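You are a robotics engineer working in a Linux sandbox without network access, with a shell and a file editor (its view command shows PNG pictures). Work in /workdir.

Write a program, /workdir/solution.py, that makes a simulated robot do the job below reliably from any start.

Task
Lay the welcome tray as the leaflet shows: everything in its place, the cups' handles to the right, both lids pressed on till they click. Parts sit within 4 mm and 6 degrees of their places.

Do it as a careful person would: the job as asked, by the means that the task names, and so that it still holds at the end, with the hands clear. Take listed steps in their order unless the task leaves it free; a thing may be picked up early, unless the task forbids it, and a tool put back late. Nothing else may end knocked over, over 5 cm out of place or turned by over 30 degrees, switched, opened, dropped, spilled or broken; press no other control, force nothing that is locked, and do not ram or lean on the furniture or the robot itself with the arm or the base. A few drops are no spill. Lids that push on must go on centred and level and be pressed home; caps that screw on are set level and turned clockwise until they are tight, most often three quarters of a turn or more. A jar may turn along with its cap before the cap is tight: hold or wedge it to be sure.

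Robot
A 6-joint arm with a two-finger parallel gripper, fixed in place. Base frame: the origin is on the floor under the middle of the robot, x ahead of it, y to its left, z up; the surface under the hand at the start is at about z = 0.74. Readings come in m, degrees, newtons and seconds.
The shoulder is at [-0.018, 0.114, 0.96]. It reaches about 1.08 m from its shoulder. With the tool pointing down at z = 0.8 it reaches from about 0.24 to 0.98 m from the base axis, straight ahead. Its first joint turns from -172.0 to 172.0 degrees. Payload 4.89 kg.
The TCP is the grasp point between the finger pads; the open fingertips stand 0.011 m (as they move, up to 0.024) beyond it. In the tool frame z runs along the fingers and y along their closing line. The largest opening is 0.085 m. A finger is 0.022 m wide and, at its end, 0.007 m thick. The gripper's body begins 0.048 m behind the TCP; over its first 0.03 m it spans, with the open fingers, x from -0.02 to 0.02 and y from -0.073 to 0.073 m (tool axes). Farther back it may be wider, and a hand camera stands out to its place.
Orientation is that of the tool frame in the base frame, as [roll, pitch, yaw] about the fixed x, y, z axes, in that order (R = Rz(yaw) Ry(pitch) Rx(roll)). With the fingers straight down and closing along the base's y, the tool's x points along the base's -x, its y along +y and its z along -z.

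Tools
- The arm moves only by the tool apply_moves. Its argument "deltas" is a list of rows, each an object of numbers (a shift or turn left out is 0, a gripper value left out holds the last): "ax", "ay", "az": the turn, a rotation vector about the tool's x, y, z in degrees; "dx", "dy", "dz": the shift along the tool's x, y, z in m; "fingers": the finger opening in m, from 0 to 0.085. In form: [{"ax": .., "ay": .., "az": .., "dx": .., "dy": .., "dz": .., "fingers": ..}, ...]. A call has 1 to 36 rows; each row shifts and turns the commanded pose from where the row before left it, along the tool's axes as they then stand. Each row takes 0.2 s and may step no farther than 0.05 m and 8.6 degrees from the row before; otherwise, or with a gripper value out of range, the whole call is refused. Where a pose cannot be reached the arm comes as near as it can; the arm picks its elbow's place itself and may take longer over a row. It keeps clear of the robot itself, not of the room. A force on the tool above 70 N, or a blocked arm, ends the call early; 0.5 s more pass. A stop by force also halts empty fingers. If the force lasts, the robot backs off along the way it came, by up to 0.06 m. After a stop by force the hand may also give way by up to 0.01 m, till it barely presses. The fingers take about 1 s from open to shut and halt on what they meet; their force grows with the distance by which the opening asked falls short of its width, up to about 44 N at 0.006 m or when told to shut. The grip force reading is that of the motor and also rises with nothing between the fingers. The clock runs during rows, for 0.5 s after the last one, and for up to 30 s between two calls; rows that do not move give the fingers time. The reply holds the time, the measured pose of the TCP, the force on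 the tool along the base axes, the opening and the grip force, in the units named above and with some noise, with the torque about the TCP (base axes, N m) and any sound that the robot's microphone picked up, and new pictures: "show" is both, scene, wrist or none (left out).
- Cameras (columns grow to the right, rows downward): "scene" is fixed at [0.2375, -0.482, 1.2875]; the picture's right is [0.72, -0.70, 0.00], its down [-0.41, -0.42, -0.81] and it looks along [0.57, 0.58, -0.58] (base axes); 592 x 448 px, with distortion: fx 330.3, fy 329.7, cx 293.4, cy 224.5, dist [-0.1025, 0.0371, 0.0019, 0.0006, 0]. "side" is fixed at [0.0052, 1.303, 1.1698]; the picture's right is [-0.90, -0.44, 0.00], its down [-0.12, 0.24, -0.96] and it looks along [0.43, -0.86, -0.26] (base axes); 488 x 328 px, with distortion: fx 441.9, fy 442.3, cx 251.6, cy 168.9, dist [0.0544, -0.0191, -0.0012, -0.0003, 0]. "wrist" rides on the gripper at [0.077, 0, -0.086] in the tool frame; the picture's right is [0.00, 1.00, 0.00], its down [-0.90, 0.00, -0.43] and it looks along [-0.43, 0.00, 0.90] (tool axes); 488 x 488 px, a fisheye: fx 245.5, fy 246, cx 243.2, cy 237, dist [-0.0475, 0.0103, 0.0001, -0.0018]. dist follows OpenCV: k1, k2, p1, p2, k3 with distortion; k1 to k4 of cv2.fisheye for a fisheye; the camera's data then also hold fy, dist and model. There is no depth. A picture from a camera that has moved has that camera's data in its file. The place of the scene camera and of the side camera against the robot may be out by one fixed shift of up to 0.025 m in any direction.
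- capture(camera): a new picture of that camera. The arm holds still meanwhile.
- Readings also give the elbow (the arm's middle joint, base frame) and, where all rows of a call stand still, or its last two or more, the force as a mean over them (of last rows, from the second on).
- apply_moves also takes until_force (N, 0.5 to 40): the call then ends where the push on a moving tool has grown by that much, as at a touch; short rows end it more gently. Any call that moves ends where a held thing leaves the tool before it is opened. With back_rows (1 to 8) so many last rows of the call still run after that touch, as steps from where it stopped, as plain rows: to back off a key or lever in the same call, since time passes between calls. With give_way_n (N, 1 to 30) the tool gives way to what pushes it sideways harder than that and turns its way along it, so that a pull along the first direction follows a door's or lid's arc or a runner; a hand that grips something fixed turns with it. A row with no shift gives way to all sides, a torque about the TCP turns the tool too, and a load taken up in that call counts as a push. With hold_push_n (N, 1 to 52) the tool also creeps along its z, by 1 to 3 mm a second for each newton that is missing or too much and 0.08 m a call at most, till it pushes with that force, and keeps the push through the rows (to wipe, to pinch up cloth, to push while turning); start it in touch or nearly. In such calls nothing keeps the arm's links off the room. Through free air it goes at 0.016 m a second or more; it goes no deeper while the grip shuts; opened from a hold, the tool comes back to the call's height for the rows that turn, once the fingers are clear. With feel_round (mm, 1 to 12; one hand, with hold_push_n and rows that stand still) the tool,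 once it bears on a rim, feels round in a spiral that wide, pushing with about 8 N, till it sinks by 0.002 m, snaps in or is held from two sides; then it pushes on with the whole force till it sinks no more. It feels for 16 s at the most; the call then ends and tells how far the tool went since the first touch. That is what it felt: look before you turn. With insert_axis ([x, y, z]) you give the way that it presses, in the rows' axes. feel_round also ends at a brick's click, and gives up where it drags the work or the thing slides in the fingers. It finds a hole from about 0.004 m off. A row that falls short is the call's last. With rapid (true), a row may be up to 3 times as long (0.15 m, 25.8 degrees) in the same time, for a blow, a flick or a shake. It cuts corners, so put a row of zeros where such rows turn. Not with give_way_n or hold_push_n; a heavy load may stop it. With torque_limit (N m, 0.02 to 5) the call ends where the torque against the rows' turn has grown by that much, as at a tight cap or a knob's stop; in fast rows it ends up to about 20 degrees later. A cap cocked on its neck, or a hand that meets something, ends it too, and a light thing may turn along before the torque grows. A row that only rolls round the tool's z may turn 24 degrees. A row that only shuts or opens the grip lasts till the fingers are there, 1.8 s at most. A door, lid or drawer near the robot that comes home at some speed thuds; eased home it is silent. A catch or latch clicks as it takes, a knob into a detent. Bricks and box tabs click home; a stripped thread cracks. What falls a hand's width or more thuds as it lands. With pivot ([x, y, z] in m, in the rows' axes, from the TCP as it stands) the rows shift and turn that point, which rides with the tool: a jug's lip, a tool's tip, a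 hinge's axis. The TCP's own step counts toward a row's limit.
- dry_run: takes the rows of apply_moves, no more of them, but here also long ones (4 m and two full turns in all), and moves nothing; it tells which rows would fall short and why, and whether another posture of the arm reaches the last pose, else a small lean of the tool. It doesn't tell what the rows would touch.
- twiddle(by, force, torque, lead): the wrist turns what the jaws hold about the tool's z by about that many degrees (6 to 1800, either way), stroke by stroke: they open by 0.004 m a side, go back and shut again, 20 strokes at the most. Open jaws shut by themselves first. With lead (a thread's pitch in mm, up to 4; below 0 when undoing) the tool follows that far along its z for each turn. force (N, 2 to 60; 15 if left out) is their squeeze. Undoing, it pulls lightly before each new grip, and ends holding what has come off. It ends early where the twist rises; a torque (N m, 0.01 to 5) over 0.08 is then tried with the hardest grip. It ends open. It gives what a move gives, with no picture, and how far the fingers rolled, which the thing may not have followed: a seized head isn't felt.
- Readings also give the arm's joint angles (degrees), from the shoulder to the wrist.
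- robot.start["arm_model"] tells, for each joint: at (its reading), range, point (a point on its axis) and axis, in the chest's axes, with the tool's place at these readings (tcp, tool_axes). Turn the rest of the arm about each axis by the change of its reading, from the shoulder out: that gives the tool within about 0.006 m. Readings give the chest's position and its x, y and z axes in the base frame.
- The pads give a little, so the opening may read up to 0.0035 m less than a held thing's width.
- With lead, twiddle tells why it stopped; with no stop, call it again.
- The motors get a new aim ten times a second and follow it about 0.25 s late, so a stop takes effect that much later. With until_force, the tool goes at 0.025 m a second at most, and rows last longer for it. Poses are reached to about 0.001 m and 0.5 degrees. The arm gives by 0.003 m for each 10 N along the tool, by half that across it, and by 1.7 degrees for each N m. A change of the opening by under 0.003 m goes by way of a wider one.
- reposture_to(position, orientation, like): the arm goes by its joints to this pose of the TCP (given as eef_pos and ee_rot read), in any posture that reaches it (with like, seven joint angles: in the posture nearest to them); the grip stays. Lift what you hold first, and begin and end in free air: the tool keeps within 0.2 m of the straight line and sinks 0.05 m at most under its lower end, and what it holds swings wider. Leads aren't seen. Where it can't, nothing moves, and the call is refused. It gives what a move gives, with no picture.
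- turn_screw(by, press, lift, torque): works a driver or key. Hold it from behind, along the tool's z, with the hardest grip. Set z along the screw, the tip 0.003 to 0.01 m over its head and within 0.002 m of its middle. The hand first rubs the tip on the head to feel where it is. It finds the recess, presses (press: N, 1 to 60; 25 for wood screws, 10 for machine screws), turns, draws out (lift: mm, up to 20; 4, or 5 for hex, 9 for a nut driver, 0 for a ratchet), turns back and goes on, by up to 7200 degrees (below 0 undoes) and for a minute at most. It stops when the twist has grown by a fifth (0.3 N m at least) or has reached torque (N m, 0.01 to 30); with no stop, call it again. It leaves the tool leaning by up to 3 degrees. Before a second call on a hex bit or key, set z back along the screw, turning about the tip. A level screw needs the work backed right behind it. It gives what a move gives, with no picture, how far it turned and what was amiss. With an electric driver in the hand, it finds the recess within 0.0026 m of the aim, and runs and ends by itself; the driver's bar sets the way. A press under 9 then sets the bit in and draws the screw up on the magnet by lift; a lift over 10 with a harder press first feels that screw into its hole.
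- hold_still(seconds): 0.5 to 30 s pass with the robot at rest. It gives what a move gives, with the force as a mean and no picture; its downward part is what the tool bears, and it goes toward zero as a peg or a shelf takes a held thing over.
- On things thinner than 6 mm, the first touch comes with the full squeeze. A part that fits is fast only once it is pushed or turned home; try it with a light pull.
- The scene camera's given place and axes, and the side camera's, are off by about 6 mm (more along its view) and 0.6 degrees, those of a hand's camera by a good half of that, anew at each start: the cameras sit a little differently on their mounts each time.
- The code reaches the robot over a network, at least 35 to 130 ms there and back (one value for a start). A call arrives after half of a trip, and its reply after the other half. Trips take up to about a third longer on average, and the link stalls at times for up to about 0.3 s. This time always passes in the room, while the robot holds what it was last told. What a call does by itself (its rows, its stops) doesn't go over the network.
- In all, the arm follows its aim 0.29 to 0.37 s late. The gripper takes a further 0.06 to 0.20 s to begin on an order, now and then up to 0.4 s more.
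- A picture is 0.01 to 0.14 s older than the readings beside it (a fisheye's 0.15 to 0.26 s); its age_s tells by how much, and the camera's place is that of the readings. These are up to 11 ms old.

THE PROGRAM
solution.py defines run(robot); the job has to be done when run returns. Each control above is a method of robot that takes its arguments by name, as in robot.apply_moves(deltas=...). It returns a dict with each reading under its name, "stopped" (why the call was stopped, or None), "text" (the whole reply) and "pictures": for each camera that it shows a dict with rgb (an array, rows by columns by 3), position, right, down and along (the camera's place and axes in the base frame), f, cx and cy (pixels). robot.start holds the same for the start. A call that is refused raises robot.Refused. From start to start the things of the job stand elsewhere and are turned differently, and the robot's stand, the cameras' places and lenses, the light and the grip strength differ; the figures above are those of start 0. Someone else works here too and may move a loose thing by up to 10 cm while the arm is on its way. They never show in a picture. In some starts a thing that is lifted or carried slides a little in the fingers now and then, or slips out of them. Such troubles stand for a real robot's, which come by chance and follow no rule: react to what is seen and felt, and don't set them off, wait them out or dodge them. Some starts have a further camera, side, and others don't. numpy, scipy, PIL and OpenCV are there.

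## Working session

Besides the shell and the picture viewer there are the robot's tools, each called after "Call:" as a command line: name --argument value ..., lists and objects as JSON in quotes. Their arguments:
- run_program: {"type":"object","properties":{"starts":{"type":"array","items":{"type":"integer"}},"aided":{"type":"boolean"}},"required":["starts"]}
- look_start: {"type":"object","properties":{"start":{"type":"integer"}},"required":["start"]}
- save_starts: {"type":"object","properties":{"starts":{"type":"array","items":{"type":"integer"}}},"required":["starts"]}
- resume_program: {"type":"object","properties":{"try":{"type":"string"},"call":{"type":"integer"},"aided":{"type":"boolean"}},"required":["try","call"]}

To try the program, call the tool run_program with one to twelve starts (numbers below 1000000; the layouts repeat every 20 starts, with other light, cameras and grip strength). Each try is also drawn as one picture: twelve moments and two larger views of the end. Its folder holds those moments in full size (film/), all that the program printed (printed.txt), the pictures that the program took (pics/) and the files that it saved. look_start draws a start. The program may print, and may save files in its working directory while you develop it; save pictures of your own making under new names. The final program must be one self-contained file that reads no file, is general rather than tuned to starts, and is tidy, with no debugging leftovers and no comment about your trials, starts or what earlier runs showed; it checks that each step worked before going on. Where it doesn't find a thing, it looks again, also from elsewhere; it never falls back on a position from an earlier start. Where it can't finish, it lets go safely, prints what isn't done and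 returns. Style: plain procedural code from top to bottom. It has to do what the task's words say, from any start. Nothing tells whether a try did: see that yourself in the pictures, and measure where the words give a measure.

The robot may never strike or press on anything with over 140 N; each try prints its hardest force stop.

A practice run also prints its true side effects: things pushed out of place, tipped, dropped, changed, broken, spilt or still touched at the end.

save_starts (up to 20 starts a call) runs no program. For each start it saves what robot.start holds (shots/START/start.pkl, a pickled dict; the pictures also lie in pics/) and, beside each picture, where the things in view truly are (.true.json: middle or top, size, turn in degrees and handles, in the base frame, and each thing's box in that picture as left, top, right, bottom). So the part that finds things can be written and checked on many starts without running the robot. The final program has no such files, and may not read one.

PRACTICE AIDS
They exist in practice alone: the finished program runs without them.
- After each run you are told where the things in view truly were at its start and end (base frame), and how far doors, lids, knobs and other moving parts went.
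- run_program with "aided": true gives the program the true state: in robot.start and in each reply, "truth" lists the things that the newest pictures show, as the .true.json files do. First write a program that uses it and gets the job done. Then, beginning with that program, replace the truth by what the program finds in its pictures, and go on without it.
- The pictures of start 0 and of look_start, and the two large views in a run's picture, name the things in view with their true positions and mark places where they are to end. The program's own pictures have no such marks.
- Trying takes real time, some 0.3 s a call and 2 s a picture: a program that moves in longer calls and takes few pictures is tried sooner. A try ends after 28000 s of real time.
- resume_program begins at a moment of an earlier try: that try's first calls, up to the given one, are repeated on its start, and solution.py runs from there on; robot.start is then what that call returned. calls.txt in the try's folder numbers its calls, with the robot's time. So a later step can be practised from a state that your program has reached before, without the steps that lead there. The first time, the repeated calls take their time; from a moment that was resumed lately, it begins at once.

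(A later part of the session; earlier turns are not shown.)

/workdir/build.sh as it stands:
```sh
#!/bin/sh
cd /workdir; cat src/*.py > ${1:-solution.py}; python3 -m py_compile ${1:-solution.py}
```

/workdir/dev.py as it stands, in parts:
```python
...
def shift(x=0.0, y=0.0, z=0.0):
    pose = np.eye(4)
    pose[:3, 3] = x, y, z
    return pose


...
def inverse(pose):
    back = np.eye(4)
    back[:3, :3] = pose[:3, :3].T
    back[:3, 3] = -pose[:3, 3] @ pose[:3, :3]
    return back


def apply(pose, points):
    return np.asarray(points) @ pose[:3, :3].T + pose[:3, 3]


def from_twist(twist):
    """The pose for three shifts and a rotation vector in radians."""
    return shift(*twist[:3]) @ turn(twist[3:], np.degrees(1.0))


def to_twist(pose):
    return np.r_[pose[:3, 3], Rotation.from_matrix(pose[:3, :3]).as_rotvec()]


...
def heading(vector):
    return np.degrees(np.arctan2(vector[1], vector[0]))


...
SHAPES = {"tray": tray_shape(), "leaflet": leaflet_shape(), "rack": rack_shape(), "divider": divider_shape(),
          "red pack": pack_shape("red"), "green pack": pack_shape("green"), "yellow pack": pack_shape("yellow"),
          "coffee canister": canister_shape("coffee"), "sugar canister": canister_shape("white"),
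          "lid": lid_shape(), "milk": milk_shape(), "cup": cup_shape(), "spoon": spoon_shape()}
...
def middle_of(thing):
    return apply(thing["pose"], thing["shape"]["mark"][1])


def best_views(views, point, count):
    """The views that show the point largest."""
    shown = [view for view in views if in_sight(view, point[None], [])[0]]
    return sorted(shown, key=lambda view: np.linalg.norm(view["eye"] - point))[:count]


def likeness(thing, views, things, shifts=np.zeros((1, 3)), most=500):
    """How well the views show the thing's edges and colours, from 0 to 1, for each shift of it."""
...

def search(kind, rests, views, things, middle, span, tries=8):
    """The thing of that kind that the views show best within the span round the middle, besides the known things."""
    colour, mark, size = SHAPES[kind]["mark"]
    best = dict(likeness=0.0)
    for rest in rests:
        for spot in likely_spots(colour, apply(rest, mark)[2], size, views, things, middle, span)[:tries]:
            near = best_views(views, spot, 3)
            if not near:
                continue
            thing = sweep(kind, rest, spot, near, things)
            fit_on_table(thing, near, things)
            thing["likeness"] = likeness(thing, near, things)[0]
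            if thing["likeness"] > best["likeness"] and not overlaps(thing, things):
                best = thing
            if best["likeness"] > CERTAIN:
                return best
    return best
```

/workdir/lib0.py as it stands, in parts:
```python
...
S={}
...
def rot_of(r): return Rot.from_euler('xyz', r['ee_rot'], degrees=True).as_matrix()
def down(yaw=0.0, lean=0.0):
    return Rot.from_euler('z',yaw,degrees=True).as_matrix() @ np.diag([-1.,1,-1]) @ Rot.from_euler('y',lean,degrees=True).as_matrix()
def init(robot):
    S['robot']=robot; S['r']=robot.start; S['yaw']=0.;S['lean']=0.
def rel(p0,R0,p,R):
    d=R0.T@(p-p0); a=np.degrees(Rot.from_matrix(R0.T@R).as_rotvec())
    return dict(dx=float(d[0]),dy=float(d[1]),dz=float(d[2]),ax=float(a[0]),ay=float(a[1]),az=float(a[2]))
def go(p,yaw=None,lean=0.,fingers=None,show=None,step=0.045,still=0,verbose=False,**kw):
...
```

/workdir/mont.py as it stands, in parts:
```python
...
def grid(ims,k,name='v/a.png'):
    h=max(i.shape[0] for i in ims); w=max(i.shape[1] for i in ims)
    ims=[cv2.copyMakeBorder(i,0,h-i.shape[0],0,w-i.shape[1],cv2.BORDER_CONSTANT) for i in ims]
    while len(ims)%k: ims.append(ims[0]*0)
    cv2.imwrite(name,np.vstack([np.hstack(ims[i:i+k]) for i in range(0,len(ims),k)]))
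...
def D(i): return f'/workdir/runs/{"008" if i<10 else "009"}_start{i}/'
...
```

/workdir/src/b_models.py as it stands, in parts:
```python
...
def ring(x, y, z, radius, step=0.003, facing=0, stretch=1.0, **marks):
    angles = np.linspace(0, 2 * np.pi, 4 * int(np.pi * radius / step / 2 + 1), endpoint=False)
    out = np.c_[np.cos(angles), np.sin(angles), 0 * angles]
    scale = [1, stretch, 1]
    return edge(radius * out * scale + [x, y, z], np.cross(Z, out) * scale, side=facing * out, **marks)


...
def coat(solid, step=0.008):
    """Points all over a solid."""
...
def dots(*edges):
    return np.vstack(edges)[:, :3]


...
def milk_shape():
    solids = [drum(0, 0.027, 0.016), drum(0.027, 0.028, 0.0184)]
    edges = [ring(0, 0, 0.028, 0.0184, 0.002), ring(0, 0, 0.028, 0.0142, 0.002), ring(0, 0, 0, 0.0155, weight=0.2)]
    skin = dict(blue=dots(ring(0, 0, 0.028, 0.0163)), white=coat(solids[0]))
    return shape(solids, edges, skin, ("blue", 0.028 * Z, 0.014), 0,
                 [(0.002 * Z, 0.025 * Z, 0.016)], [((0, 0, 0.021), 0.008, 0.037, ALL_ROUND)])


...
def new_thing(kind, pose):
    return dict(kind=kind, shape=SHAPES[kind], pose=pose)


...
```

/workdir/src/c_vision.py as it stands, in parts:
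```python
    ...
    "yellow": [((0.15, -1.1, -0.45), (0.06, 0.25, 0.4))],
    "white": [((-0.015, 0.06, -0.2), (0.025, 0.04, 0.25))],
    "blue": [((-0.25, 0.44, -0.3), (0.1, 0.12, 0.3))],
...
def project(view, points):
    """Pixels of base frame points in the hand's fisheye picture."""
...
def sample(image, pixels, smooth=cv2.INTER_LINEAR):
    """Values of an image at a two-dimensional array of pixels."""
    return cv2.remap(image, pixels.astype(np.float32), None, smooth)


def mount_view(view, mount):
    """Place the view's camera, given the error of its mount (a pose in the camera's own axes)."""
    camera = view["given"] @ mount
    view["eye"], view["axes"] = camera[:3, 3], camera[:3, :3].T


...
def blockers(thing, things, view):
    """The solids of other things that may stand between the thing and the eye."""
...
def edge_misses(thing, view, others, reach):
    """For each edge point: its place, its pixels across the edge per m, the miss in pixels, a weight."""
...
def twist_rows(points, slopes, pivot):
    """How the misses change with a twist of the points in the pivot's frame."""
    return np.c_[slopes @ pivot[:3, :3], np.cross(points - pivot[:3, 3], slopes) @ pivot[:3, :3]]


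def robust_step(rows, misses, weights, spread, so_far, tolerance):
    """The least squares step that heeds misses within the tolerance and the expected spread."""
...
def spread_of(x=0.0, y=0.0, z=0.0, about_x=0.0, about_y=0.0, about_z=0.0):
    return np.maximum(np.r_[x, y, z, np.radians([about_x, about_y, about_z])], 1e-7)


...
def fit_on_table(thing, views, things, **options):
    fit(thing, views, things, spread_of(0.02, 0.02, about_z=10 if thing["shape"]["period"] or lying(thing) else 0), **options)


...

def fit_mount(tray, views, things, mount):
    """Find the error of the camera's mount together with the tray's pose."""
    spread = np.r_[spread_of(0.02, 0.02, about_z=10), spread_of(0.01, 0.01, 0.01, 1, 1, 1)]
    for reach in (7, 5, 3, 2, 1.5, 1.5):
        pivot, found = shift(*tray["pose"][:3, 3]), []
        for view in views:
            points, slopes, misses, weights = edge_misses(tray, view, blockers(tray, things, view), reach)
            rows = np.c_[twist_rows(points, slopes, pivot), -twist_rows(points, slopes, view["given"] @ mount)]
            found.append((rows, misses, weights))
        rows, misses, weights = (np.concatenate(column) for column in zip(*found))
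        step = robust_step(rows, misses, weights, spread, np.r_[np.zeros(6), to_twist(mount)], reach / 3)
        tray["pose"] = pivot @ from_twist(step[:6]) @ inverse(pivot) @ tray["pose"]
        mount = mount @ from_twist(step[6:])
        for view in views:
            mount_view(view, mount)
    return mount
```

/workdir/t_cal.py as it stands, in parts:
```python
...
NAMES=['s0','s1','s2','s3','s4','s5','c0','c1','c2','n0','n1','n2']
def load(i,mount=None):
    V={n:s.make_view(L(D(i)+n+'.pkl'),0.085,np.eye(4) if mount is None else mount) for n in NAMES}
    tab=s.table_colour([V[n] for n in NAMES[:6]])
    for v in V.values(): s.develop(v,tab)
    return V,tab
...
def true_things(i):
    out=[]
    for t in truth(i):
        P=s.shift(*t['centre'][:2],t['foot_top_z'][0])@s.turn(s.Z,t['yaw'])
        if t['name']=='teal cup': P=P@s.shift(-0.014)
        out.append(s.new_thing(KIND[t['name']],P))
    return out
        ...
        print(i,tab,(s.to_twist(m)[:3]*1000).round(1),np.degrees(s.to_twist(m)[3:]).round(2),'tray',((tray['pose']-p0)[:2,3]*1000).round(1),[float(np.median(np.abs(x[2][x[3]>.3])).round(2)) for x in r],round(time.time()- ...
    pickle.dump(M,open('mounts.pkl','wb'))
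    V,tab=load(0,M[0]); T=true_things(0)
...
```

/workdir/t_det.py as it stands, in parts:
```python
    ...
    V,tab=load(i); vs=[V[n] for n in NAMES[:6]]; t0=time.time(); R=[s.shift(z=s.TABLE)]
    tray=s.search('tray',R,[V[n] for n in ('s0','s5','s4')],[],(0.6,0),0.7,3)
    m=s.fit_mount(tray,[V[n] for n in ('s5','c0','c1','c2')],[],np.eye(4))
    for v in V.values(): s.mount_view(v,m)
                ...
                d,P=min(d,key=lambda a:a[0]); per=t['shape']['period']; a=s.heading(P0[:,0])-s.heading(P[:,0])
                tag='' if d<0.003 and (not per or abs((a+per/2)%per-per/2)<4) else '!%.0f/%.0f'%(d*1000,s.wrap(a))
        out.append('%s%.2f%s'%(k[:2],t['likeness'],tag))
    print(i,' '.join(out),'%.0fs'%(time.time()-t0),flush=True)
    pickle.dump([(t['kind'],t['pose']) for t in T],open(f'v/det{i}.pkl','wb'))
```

```bash
cd /workdir && cat > t7.py <<'E'
from t_cal import *
M=pickle.load(open('mounts.pkl','rb'))
for i in (8,0):
    V,tab=load(i,M[i]); T=true_things(i)
    for n,v in V.items():
        m=M[i].copy()
        for reach in (7,5,3,2,2):
            f=[s.edge_misses(t,v,s.blockers(t,T,v),reach) for t in T]
            p,sl,mi,w=(np.concatenate(c) for c in zip(*f))
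            m=m@s.from_twist(s.robust_step(-s.twist_rows(p,sl,v['given']@m),mi,w,s.spread_of(.02,.02,.02,2,2,2),np.zeros(6),reach/3)); s.mount_view(v,m)
        d=s.to_twist(s.inverse(M[i])@m); r=pickle.load(open(D(i)+n+'.pkl','rb'))
        print(i,n,((v['eye']-(v['given']@M[i])[:3,3])*1000).round(1),np.degrees(d[3:]).round(2),np.median(np.abs(mi[w>.3])).round(2),r['reading']['eef_pos'],r['reading']['ee_rot'],r['reading']['clock'],r['reading']['stopped'])
E
python3 t7.py; cat runs/008_start8/calls.txt | head -40
```

```text
8 s0 [-1.8  1.9 -0.4] [-0.12 -0.24  0.5 ] 0.21 [0.5137, 0.5196, 1.0252] [-180.0, 0.0, -180.0] 5.3 None
8 s1 [-1.8 -0.7  2.8] [-0.05  0.18  0.83] 0.21 [0.7553, 0.5198, 1.05] [179.9, 15.9, 179.9] 7.6 None
8 s2 [-0.9  2.1 -0.9] [ 0.06 -0.29  0.7 ] 0.36 [0.8486, 0.0991, 1.0229] [180.0, 0.0, 179.8] 10.7 None
8 s3 [-4.2  1.8 -0.7] [-0.57 -0.25  0.71] 0.3 [0.8443, -0.2618, 1.0217] [180.0, 0.0, -179.7] 13.4 None
8 s4 [ 1.8  0.4 -0.6] [0.24 0.02 0.53] 0.34 [0.5147, -0.3184, 1.0268] [180.0, -0.1, 179.9] 16.1 None
8 s5 [-0.5  2.9 -0. ] [ 0.03 -0.32  0.57] 0.25 [0.5162, 0.1011, 1.0221] [180.0, -0.1, 179.9] 19.2 None
8 c0 [-0.7  2.4  1.2] [ 0.16 -0.14  0.57] 0.26 [0.5231, 0.1478, 0.9751] [-179.9, 0.2, -89.8] 22.7 None
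8 c1 [2.4 0.7 1. ] [ 0.18 -0.76  0.32] 0.37 [0.5232, 0.0509, 0.9751] [-180.0, 0.1, 89.9] 28.6 None
8 c2 [ 0.2  1.8 -0. ] [ 0.25 -0.2   0.53] 0.23 [0.5532, 0.1001, 0.8744] [-179.8, 0.3, -179.8] 32.0 None
8 n0 [0.6 1.4 0.4] [ 0.35 -0.11  0.51] 0.35 [0.5002, -0.2606, 0.8743] [-180.0, -0.2, 179.7] 34.9 None
8 n1 [0.7 2.5 0.1] [ 0.39 -0.31  0.52] 0.32 [0.7032, -0.2774, 0.8938] [-180.0, -0.2, -179.8] 37.0 None
8 n2 [-1.1  2.2 -0.8] [ 0.   -0.39  0.5 ] 0.23 [0.5304, 0.4757, 0.884] [-179.9, -0.3, 179.7] 42.9 None
0 s0 [ 1.1 -0.4  0.5] [ 0.1  -0.08  0.09] 0.26 [0.5145, 0.5193, 1.0235] [-180.0, 0.0, 180.0] 3.1 None
0 s1 [ 2.9 -0.8  1.7] [0.36 0.02 0.34] 0.17 [0.7557, 0.5192, 1.0479] [180.0, 16.0, 180.0] 5.6 None
0 s2 [ 4.5 -3.2 -1. ] [0.71 0.35 0.27] 0.28 [0.8448, 0.0981, 1.025] [-180.0, 0.2, -179.9] 8.8 None
0 s3 [ 0.1 -0.6  0.4] [-0.09  0.01  0.06] 0.36 [0.8429, -0.261, 1.0244] [179.8, -0.2, -179.9] 11.7 None
0 s4 [ 1.1 -0.8 -1.2] [-0.06  0.11 -0.01] 0.36 [0.5165, -0.3192, 1.0239] [-179.8, 0.2, 179.6] 14.5 None
0 s5 [ 1.2  0.2 -0.2] [ 0.12 -0.12  0.05] 0.34 [0.5119, 0.0996, 1.0252] [179.8, -0.2, -179.9] 17.8 None
0 c0 [1.2 0.6 0.4] [0.17 0.18 0.1 ] 0.29 [0.5899, 0.1473, 0.9719] [179.9, -0.3, -89.8] 21.4 None
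0 c1 [-7.1 -1.8 -1.2] [0.25 1.25 0.24] 0.47 [0.5906, 0.0498, 0.9748] [179.8, -0.2, 90.1] 27.4 None
0 c2 [ 0.8  0.1 -0. ] [ 0.15 -0.14 -0.22] 0.36 [0.6177, 0.0993, 0.8739] [-179.8, -0.1, 179.7] 31.1 None
0 n0 [ 1.6 -1.3  0.4] [0.32 0.21 0.03] 0.29 [0.5686, -0.2603, 0.8724] [179.8, 0.2, -179.8] 34.1 None
0 n1 [-0.2  1.4 -0.3] [-0.13 -0.56 -0.22] 0.37 [0.766, -0.2803, 0.8929] [-179.8, -0.2, -179.8] 36.4 None
0 n2 [ 0.5 -0.7 -0.3] [ 0.01 -0.04  0.04] 0.42 [0.5973, 0.4813, 0.8848] [179.9, -0.4, -179.9] 42.4 None
1 0.9 s apply_moves
2 5.3 s apply_moves
3 5.4 s capture
4 7.6 s apply_moves
5 7.7 s capture
6 10.7 s apply_moves
7 10.8 s capture
8 13.4 s apply_moves
9 13.4 s capture
10 16.1 s apply_moves
11 16.1 s capture
12 19.2 s apply_moves
13 19.2 s capture
14 22.7 s apply_moves
15 22.7 s capture
16 28.6 s apply_moves
17 28.6 s capture
18 32.0 s apply_moves
19 32.1 s capture
20 34.9 s apply_moves
21 35.0 s capture
22 37.0 s apply_moves
23 37.1 s capture
24 40.1 s apply_moves
25 42.9 s apply_moves
26 42.9 s capture
```

```bash
cd /workdir && python3 - <<'E'
p='/workdir/src/c_vision.py'
t=open(p).read()
a=t.index('def fit_mount')
t=t[:a]+'''def fit_mount(things, views, mount, reaches):
    """Find the error of the camera's mount together with the things' places on the table."""
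    spread = np.r_[spread_of(0.01, 0.01, 0.01, 1, 1, 1), np.tile(spread_of(0.02, 0.02, about_z=5), len(things))]
    for reach in reaches:
        pivots, found = [shift(*thing["pose"][:3, 3]) for thing in things], []
        for view in views:
            for index, (thing, pivot) in enumerate(zip(things, pivots), 1):
                points, slopes, misses, weights = edge_misses(thing, view, blockers(thing, things, view), reach)
                rows = np.zeros((len(points), len(spread)))
                rows[:, :6] = -twist_rows(points, slopes, view["given"] @ mount)
                rows[:, 6 * index:6 * index + 6] = twist_rows(points, slopes, pivot)
                found.append((rows, misses, weights))
        rows, misses, weights = (np.concatenate(column) for column in zip(*found))
        so_far = np.r_[to_twist(mount), np.zeros(6 * len(things))]
        steps = robust_step(rows, misses, weights, spread, so_far, reach / 3).reshape(-1, 6)
        mount = mount @ from_twist(steps[0])
        for thing, pivot, step in zip(things, pivots, steps[1:]):
            thing["pose"] = pivot @ from_twist(step) @ inverse(pivot) @ thing["pose"]
        for view in views:
            mount_view(view, mount)
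    return mount


'''
open(p,'w').write(t)
p='/workdir/src/d_find.py'
t=open(p).read()
t=t.replace('''def search(kind, rests, views, things, middle, span, tries=8):''','''def search(kind, rests, views, things, middle, span):''')
t=t.replace('''    best = dict(likeness=0.0)
    for rest in rests:
''','''    best = dict(likeness=0.0)
    for rest in rests:
        tries = 8 if SHAPES[kind]["period"] or rest[2, 2] < 0.8 else 60
''')
open(p,'w').write(t)
p='/workdir/t_det.py'
t=open(p).read()
t=t.replace("(0.6,0),0.7,3)","(0.6,0),0.7)").replace("s.fit_mount(tray,[V[n] for n in ('s5','c0','c1','c2')],[],np.eye(4))","s.fit_mount([tray],[V[n] for n in ('s5','c0','c1','c2','s2','s0','s4')],np.eye(4),(7,5,3,2,1.5))")
t=t.replace("    print(i,' '","""    t1=time.time(); m2=s.fit_mount([t for t in T if t['likeness']>.6],[V[n] for n in NAMES[:9]],m,(3,2,1.5)); d=s.to_twist(s.inverse(m)@m2); out+=[str((d[:3]*1000).round(1)),str(np.degrees(d[3:]).round(2)),'%.0fs'%(time.time()-t1)]
    pickle.dump(m2,open(f'v/m{i}.pkl','wb'))
    print(i,' '""").replace("tag='' if d<0.003","tag='' if k=='milk' and d>.05 else '' if d<0.003")
open(p,'w').write(t)
E
./build.sh dev.py; export OMP_NUM_THREADS=1 OPENBLAS_NUM_THREADS=1; (python3 t_det.py "range(0,10)" > v/o1.txt 2>&1 & python3 t_det.py "range(10,20)" > v/o2.txt 2>&1; wait); cat v/o1.txt v/o2.txt | sed 's/0\.\([0-9][0-9]\)/\1/g'
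```

```text
0 82 [ 0.3 -0.3 -0.2] le67 re83 gr87 ye71 cu72 cu79 co82 su82 mi75 mi76 mi73 mi77 ra75 li79 li77 di69 sp73 [0.1 0.3 0.2] [ 04 -01 -0.  ] 4s 29s
1 62 [ 0.2 -0.1 -0.1] le66 re83 gr84 ye84 cu75 cu74 co79 su78 mi76 mi79 mi78 mi77 ra70 li77 li76 di69 sp76 [0.1 0.3 0.3] [ 05  0.   -02] 4s 33s
2 79 [ 0.9 -0.2  0. ] le69 re85 gr85 ye81 cu77 cu72 co79 su83 mi77 mi81 mi79 mi67 ra77 li79 li79 di73 sp75 [0.3 0.3 0.1] [ 05 -03  01] 4s 28s
3 82 [ 0.1 -0.2  0. ] le71 re85 gr81 ye84 cu80 cu78 co80 su75 mi80 mi76 mi74 mi53 ra72 li79 li79 di75 sp78 [0.4 0.7 0.3] [ 11 -05  02] 4s 32s
4 80 [ 0.5 -0.1 -0.1] le73 re78 gr76 ye82 cu78 cu77 co79 su80 mi79 mi79 mi72 mi76 ra71 li77 li73 di74 sp77 [0.2 0.3 0.1] [ 03 -02  03] 4s 30s
5 82 [0.2 0.  0. ] le72 re86 gr82 ye82 cu81 cu79 co79 su84 mi76 mi80 mi76 mi76 ra74 li75 li77 di69 sp79 [0.2 0.2 0.1] [ 01 -04  03] 2s 17s
6 63 [ 0.1 -0.  -0.1] le67 re83 gr78 ye79 cu75 cu76 co76 su87 mi73 mi71 mi76 mi96 ra75 li72 li77 di68 sp74 [0.2 0.3 0.2] [ 03 -0.   -03] 2s 21s
7 77 [ 0.1 -0.1  0.1] le66 re79 gr79 ye85 cu75 cu76 co79 su79 mi80 mi78 mi78 mi68 ra74 li76 li78 di71 sp76 [0.2 0.3 0.1] [ 03 -03 -01] 3s 20s
8 81 [ 0.3 -0.3 -0.1] le65 re83 gr77 ye82 cu74 cu75 co78 su81 mi78 mi77!3/129 mi68 mi64 ra77 li79 li78 di65 sp64!14/2 [0.1 0.5 0.2] [ 07 -03  02] 3s 24s
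9 76 [ 0.7 -0.  -0.1] le70 re86 gr81 ye84 cu78 cu81 co77 su81 mi81 mi73 mi76 mi72 ra77 li76 li74 di75 sp78 [0.3 0.3 0.3] [ 03 -03  03] 4s 32s
10 78 [ 0.2 -0.1  0.1] le70 re87 gr81 ye84 cu78 cu78 co79 su87 mi81 mi75 mi75 mi74 ra72 li78 li78 di73 sp75 [0.1 0.2 0.2] [ 03 -03  06] 4s 30s
11 68 [ 0.  0. -0.] le68 re86 gr81 ye81 cu72 cu77 co77 su79 mi78 mi80 mi76 mi33 ra72 li78 li76 di66 sp74 [0.1 0.4 0.2] [ 05 -01 -0.  ] 3s 29s
12 80 [ 0.3 -0.3 -0.1] le66 re80 gr85 ye84 cu72 cu73 co77 su87 mi77 mi81 mi79 mi50 ra77 li79 li75 di68 sp75 [0.2 0.2 0.2] [ 01 -02 -01] 3s 38s
13 80 [-0.  -0.4  0.1] le67 re83 gr84 ye88 cu79 cu72 co75 su82 mi76 mi74 mi77 mi49 ra72 li76 li72 di64 sp73 [0.  0.4 0.3] [ 07  0.   -01] 3s 34s
14 77 [ 0.5 -0.   0. ] le71 re81 gr79 ye76 cu74 cu72 co78 su80 mi79 mi96 mi75 mi88 ra78 li76 li74 di71 sp73 [0.1 0.4 0.2] [ 05 -0.   -01] 3s 28s
15 73 [ 0.3 -0.  -0.2] le68 re81 gr82 ye86 cu74 cu77 co79 su79 mi75 mi74 mi72 mi27 ra77 li76 li76 di66 sp76 [0.2 0.7 0.3] [ 09 -02 -0.  ] 2s 19s
16 79 [ 0.4 -0.   0. ] le71 re83 gr85 ye82 cu72 cu75 co76 su87 mi76 mi77 mi79 mi73 ra76 li75 li74 di70 sp75 [-0.1  0.6 -0.1] [ 08  01 -0.  ] 3s 20s
17 81 [ 0.1 -0.3 -0.1] le67 re84 gr79 ye81 cu74 cu74 co76 su81 mi77 mi80 mi77 mi75 ra72 li75 li75 di70 sp76 [0.2 0.4 0.3] [ 05 -03 -01] 2s 18s
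18 74 [-0.   0.2  0.1] le68 re69 gr85 ye86 cu79 cu79 co83 su83 mi79 mi75 mi76 mi80 ra72 li77 li73 di74 sp78 [0.1 0.7 0.3] [ 0.1  -03  03] 4s 22s
19 80 [ 0.1 -0.3 -0. ] le62 re76 gr81 ye81 cu73 cu77 co77 su80 mi80 mi80 mi80 mi79 ra70 li80 li77 di69 sp74 [0.1 0.3 0.2] [ 04 -01  0.  ] 4s 36s
```

```bash
cd /workdir && cat > t8.py <<'E'
from t_cal import *
from mont import pin
ims=[]
for i in (3,11,12,13,15,8):
    V,tab=load(i,pickle.load(open(f'v/m{i}.pkl','rb'))); T=[s.new_thing(k,P) for k,P in pickle.load(open(f'v/det{i}.pkl','rb'))]
    for t in true_things(i):
        if t['kind']!='milk': continue
        vs=s.best_views([V[n] for n in NAMES[:6]],s.middle_of(t),3); s.fit_on_table(t,vs,[]); l=s.likeness(t,vs,[])[0]
        if l<.68:
            print(i,t['pose'][:2,3].round(2),l.round(2),[ (s.likeness(t,[v],[])[0].round(2),np.median(s.sample(v['tint'],s.project(v,s.apply(t['pose'],t['shape']['skin']['blue']))[None])[0],0).round(2)) for v in vs])
            for v in vs:
                p=s.project(v,s.middle_of(t)); ims.append(cv2.resize(cv2.getRectSubPix(v['rgb'][...,::-1].astype(np.uint8),(50,50),tuple(map(float,p))),None,fx=3,fy=3,interpolation=cv2.INTER_CUBIC))
grid(ims,8)
E
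python3 t8.py
```

```text
11 [0.37 0.48] 0.31 [(np.float64(0.31), array([-0.22,  0.43, -0.12], dtype=float32))]
13 [0.37 0.46] 0.36 [(np.float64(0.36), array([-0.26,  0.48, -0.21], dtype=float32))]
8 [0.47 0.42] 0.48 [(np.float64(0.69), array([-0.31,  0.52, -0.36], dtype=float32)), (np.float64(0.18), array([-0.23,  0.37, -0.23], dtype=float32))]
8 [0.32 0.29] 0.68 [(np.float64(0.62), array([-0.14,  0.3 ,  0.2 ], dtype=float32)), (np.float64(0.72), array([-0.19,  0.4 , -0.42], dtype=float32))]
```

View /workdir/v/a.png

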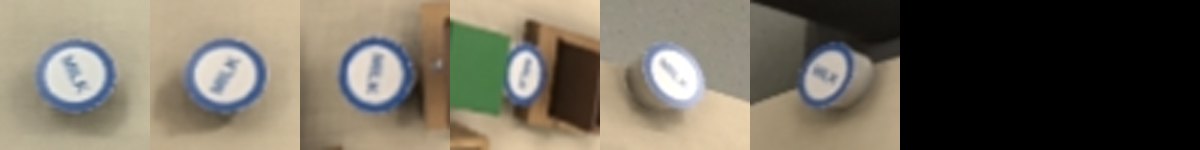

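```bash
cd /workdir && python3 - <<'E'
p='/workdir/src/b_models.py'
t=open(p).read()
t=t.replace("white=coat(solids[0]))","white=np.vstack([coat(solids[0]), dots(ring(0, 0, 0.028, 0.011))]))")
open(p,'w').write(t)
p='/workdir/src/c_vision.py'
t=open(p).read()
t=t.replace('''"white": [((-0.015, 0.06, -0.2), (0.025, 0.04, 0.25))],''','''"white": [((-0.015, 0.06, -0.2), (0.025, 0.04, 0.25)), ((-0.04, 0.16, 0.1), (0.04, 0.05, 0.25))],''')
open(p,'w').write(t)
E
./build.sh dev.py; export OMP_NUM_THREADS=1 OPENBLAS_NUM_THREADS=1; (python3 t_det.py "[3,11,12]" > v/o1.txt 2>&1 & python3 t_det.py "[13,15,8]" > v/o2.txt 2>&1; wait); cat v/o1.txt v/o2.txt | sed 's/0\.\([0-9][0-9]\)/\1/g'
cat > solution.py <<'E'
import numpy as np
exec(open('/workdir/lib0.py').read()) if False else None
E
cat lib0.py > solution.py; cat >> solution.py <<'E'

def run(robot):
    init(robot)
    def dry(p,yaw,lean=0):
        r=robot.dry_run(deltas=[rel(np.array(S['r']['eef_pos']),rot_of(S['r']),np.array(p),down(yaw,lean))])
        return r
    go([0.45,0.0,0.95],0)
    print(dry([0.3,0,0.9],0))
    for z in (0.77,0.85,0.95,1.05):
        for yaw in (0,90,170):
            out=[]
            for x in (0.22,0.26,0.28,0.30,0.32,0.34,0.36,0.38,0.40):
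                t=dry([x,0,z],yaw)['text']; out.append('x' if 'short' in t else '.')
            print(z,yaw,''.join(out))
    print(dry([0.24,0,0.8],0)['text'])
    for x in (0.38,0.34,0.30):
        r=go([x,0,0.86],0,still=2,until_force=30); print(x,r['eef_pos'],r['ee_rot'],r['joint angles'],r['stopped'])
E
```

```text
3 82 [ 0.1 -0.2  0. ] le73 re85 gr81 ye84 cu80 cu78 co80 su77 mi82 mi79 mi80 mi82 ra72 li79 li79 di75 sp78 [0.4 0.7 0.3] [ 11 -05  02] 3s 26s
11 68 [ 0.  0. -0.] le70 re86 gr81 ye81 cu72 cu77 co77 su79 mi81 mi86 mi78 mi83 ra72 li78 li76 di66 sp74 [0.1 0.4 0.2] [ 05 -01 -0.  ] 3s 25s
12 80 [ 0.3 -0.3 -0.1] le72 re80 gr85 ye84 cu72 cu73 co77 su87 mi78 mi84 mi85 mi83 ra77 li79 li75 di68 sp75 [0.2 0.2 0.2] [ 01 -02 -01] 3s 26s
13 80 [-0.  -0.4  0.1] le71 re83 gr84 ye88 cu79 cu72 co75 su84 mi77 mi83 mi84 mi76 ra72 li76 li72 di64 sp73 [0.  0.5 0.3] [ 07 -0.   -01] 4s 29s
15 73 [ 0.3 -0.  -0.2] le76 re81 gr82 ye86 cu74 cu77 co79 su80 mi75 mi74 mi82 mi73 ra77 li76 li76 di66 sp76 [0.2 0.7 0.3] [ 09 -02 -0.  ] 3s 27s
8 81 [ 0.3 -0.3 -0.1] le68 re83 gr77 ye82 cu74 cu75 co78 su83 mi80 mi81 mi77!3/129 mi73 ra77 li79 li78 di65 sp64!14/2 [0.1 0.5 0.2] [ 07 -03  02] 3s 25s
```

Call:
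run_program --starts '[0]'

```text
start 0: the program ran to its end; ended at 22 s after 114 calls; force stops 0; side effects: none; picture: runs/010_start0/film.png
truly, at the start (base frame, m): walnut tray middle [0.59, 0.099, 0.753], turned -87.0 degrees; tea rack middle [0.873, 0.454, 0.758], turned -145.0 degrees; divider middle [0.519, 0.509, 0.771], turned -90.0 degrees; divider middle [0.519, 0.461, 0.771], turned -90.0 degrees; red tea pack middle [0.514, 0.394, 0.776], turned -165.0 degrees; green tea pack middle [0.63, 0.399, 0.776], turned 171.0 degrees; yellow tea pack middle [0.461, 0.606, 0.776], turned -176.0 degrees; brown coffee canister middle [0.686, -0.397, 0.77], turned 34.0 degrees; white sugar canister middle [0.603, -0.275, 0.77], turned -20.0 degrees; teal cup middle [0.644, -0.197, 0.776], turned 2.0 degrees; wood-handled spoon middle [0.482, -0.248, 0.754], turned -90.0 degrees; teal cup middle [0.721, -0.292, 0.776], turned -87.0 degrees; wood-handled spoon middle [0.482, -0.292, 0.754], turned -90.0 degrees; milk portion middle [0.41, 0.426, 0.754], turned -85.0 degrees; milk portion middle [0.398, 0.319, 0.754], turned 155.0 degrees; milk portion middle [0.389, 0.595, 0.754], turned 52.0 degrees
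truly, at the end (base frame, m): walnut tray middle [0.59, 0.099, 0.753], turned -87.0 degrees; tea rack middle [0.873, 0.454, 0.758], turned -145.0 degrees; divider middle [0.519, 0.509, 0.771], turned -90.0 degrees; divider middle [0.519, 0.461, 0.771], turned -90.0 degrees; red tea pack middle [0.514, 0.394, 0.776], turned -165.0 degrees; green tea pack middle [0.63, 0.399, 0.776], turned 171.0 degrees; yellow tea pack middle [0.461, 0.606, 0.776], turned -176.0 degrees; brown coffee canister middle [0.686, -0.397, 0.77], turned 34.0 degrees; white sugar canister middle [0.603, -0.275, 0.77], turned -20.0 degrees; teal cup middle [0.644, -0.197, 0.776], turned 2.0 degrees; wood-handled spoon middle [0.482, -0.248, 0.754], turned -90.0 degrees; teal cup middle [0.721, -0.292, 0.776], turned -87.0 degrees; wood-handled spoon middle [0.482, -0.292, 0.754], turned -90.0 degrees; milk portion middle [0.41, 0.426, 0.754], turned -85.0 degrees; milk portion middle [0.398, 0.319, 0.754], turned 155.0 degrees; milk portion middle [0.389, 0.595, 0.754], turned 52.0 degrees
{'stopped': None, 'text': 'every row is in reach', 'every row is in reach': '', 'pictures': {}}
0.77 0 xxxxx....
0.77 90 xxxxx....
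0.77 170 xxxxxxxxx
0.85 0 xxx......
0.85 90 xxx......
0.85 170 xxxxxxxxx
0.95 0 x........
0.95 90 x........
0.95 170 xxxxxxxxx
1.05 0 .........
1.05 90 .........
1.05 170 xxxxxxxxx
would fall short: row 1 (row 1: the arm would meet the robot's body; short by 0.069 m and 0.0 degrees; no clear posture reaches the last pose from here; it does with the tool turned by [-15.0, 0.0, 0.0] degrees about the base axes)
0.38 [0.3803, -0.0003, 0.8615] [-180.0, 0.0, 180.0] [-24.8, -12.5, 0.0, 146.3, 133.8, 90.0, -24.7] None
0.34 [0.3405, -0.0003, 0.8587] [-180.0, 0.0, 180.0] [-28.6, -20.6, 0.0, 151.6, 131.0, 90.0, -28.6] None
0.3 [0.2996, 0.0009, 0.8598] [-180.0, 0.0, 180.0] [-33.8, -32.5, 0.0, 156.0, 123.6, 90.0, -33.8] None
```

```bash
cd /workdir
cat > t9.py <<'E'
from t_cal import *
for i in range(20):
    V,tab=load(i,pickle.load(open(f'v/m{i}.pkl','rb'))); T=pickle.load(open(f'v/det{i}.pkl','rb')); tr=T[0][1][:3,3]
    def prof(n,P):
        t=s.sample(V[n]['tint'],s.project(V[n],P)[None])[0]; ok=(np.abs(t[:,1])<.05)&(t[:,2]>-.7); return P[ok]
    xs=np.arange(.1,1.5,.004); ys=np.arange(-1.3,1.3,.004)
    back=np.median([prof('s1',np.c_[xs,0*xs+tr[1]+d,0*xs+.74][xs>.8])[:,0].max() for d in (.4,.45,.5)])
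    front=np.median([prof('s5',np.c_[xs,0*xs+tr[1]+d,0*xs+.74][xs>.25])[:,0].min() for d in (-.1,0,.1)])
    left=np.median([prof('s0',np.c_[0*ys+x,ys,0*ys+.74][(ys>tr[1]+.3)&(ys<tr[1]+.8)])[:,1].max() for x in (.45,.5,.55)])
    right=np.median([prof('s4',np.c_[0*ys+x,ys,0*ys+.74][(ys<tr[1]-.3)&(ys>tr[1]-.85)])[:,1].min() for x in (.45,.5,.55)])
    P=np.array([p[:2,3] for k,p in T[2:]]); lf=T[1][1]
    print(i,'tray',tr[:2].round(2),'front %.2f back %.2f left %.2f right %.2f'%(front,back,left-tr[1],right-tr[1]),'things x %.2f %.2f'%(P[:,0].min(),P[:,0].max()),'leaflet',(lf[:2,3]-[0,tr[1]]).round(2),round(s.heading(lf[:,0])))
E
python3 t9.py
```

```text
0 tray [0.59 0.1 ] front 0.37 back 1.09 left 0.70 right -0.72 things x 0.39 0.87 leaflet [ 0.86 -0.07] -95
1 tray [0.58 0.06] front 0.36 back 1.09 left 0.69 right -0.84 things x 0.40 0.84 leaflet [0.89 0.03] -103
2 tray [0.65 0.16] front 0.42 back 1.14 left 0.69 right -0.77 things x 0.45 0.86 leaflet [0.94 0.02] -85
3 tray [ 0.64 -0.29] front 0.41 back 1.13 left 0.69 right -0.85 things x 0.43 0.87 leaflet [ 0.94 -0.01] -81Traceback (most recent call last):
  File "/workdir/t9.py", line 9, in <module>
    left=np.median([prof('s0',np.c_[0*ys+x,ys,0*ys+.74][(ys>tr[1]+.3)&(ys<tr[1]+.8)])[:,1].max() for x in (.45,.5,.55)])
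                    ~~~~~~~~~~~~~~~~~~~~~~~~~~~~~~~~~~~~~~~~~~~~~~~~~~~~~~~~~~~~~~~~~~~~~~~~~~^^
    return umr_maximum(a, axis, None, out, keepdims, initial, where)
ValueError: zero-size array to reduction operation maximum which has no identity
```

```bash
cd /workdir && sed -i 's/for x in (.45,.5,.55)/for x in tr[0]+np.array([-.12,-.08,-.04])/g; s/range(20)/range(4,20)/' t9.py && python3 t9.py
```

```text
4 tray [0.7  0.13] front 0.46 back 1.19 left 0.72 right -0.71 things x 0.48 0.91 leaflet [1.   0.07] -99
5 tray [0.63 0.15] front 0.46 back 1.19 left 0.70 right -0.74 things x 0.50 0.94 leaflet [0.99 0.01] -78
6 tray [0.58 0.15] front 0.37 back 1.08 left 0.69 right -0.72 things x 0.42 0.81 leaflet [0.86 0.01] -81
7 tray [0.64 0.2 ] front 0.42 back 1.14 left 0.70 right -0.71 things x 0.46 0.86 leaflet [0.89 0.  ] -86
8 tray [0.52 0.1 ] front 0.32 back 1.04 left 0.69 right -0.83 things x 0.32 0.80 leaflet [0.86 0.01] -78
9 tray [0.68 0.  ] front 0.46 back 1.19 left 0.75 right -0.70 things x 0.51 0.97 leaflet [1.   0.01] -83
10 tray [0.62 0.15] front 0.42 back 1.14 left 0.70 right -0.72 things x 0.48 0.95 leaflet [ 0.91 -0.01] -90
11 tray [0.55 0.07] front 0.32 back 1.04 left 0.67 right -0.77 things x 0.37 0.79 leaflet [ 0.81 -0.01] -89
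12 tray [0.62 0.11] front 0.37 back 1.09 left 0.69 right -0.72 things x 0.41 0.84 leaflet [0.9  0.02] -82
13 tray [0.52 0.05] front 0.32 back 1.03 left 0.69 right -0.72 things x 0.34 0.80 leaflet [ 0.8  -0.12] -89
14 tray [0.59 0.14] front 0.37 back 1.09 left 0.71 right -0.70 things x 0.40 0.85 leaflet [0.85 0.  ] -89
15 tray [0.57 0.16] front 0.37 back 1.08 left 0.69 right -0.71 things x 0.42 0.83 leaflet [0.9  0.07] -92
16 tray [0.6  0.09] front 0.36 back 1.08 left 0.71 right -0.71 things x 0.40 0.88 leaflet [0.88 0.05] -90
17 tray [0.6  0.09] front 0.37 back 1.09 left 0.65 right -0.75 things x 0.40 0.83 leaflet [0.85 0.01] -86
18 tray [0.63 0.1 ] front 0.46 back 1.19 left 0.69 right -0.76 things x 0.51 0.97 leaflet [ 0.98 -0.  ] -91
19 tray [0.58 0.11] front 0.36 back 1.08 left 0.68 right -0.71 things x 0.40 0.82 leaflet [ 0.9  -0.02] -90
```

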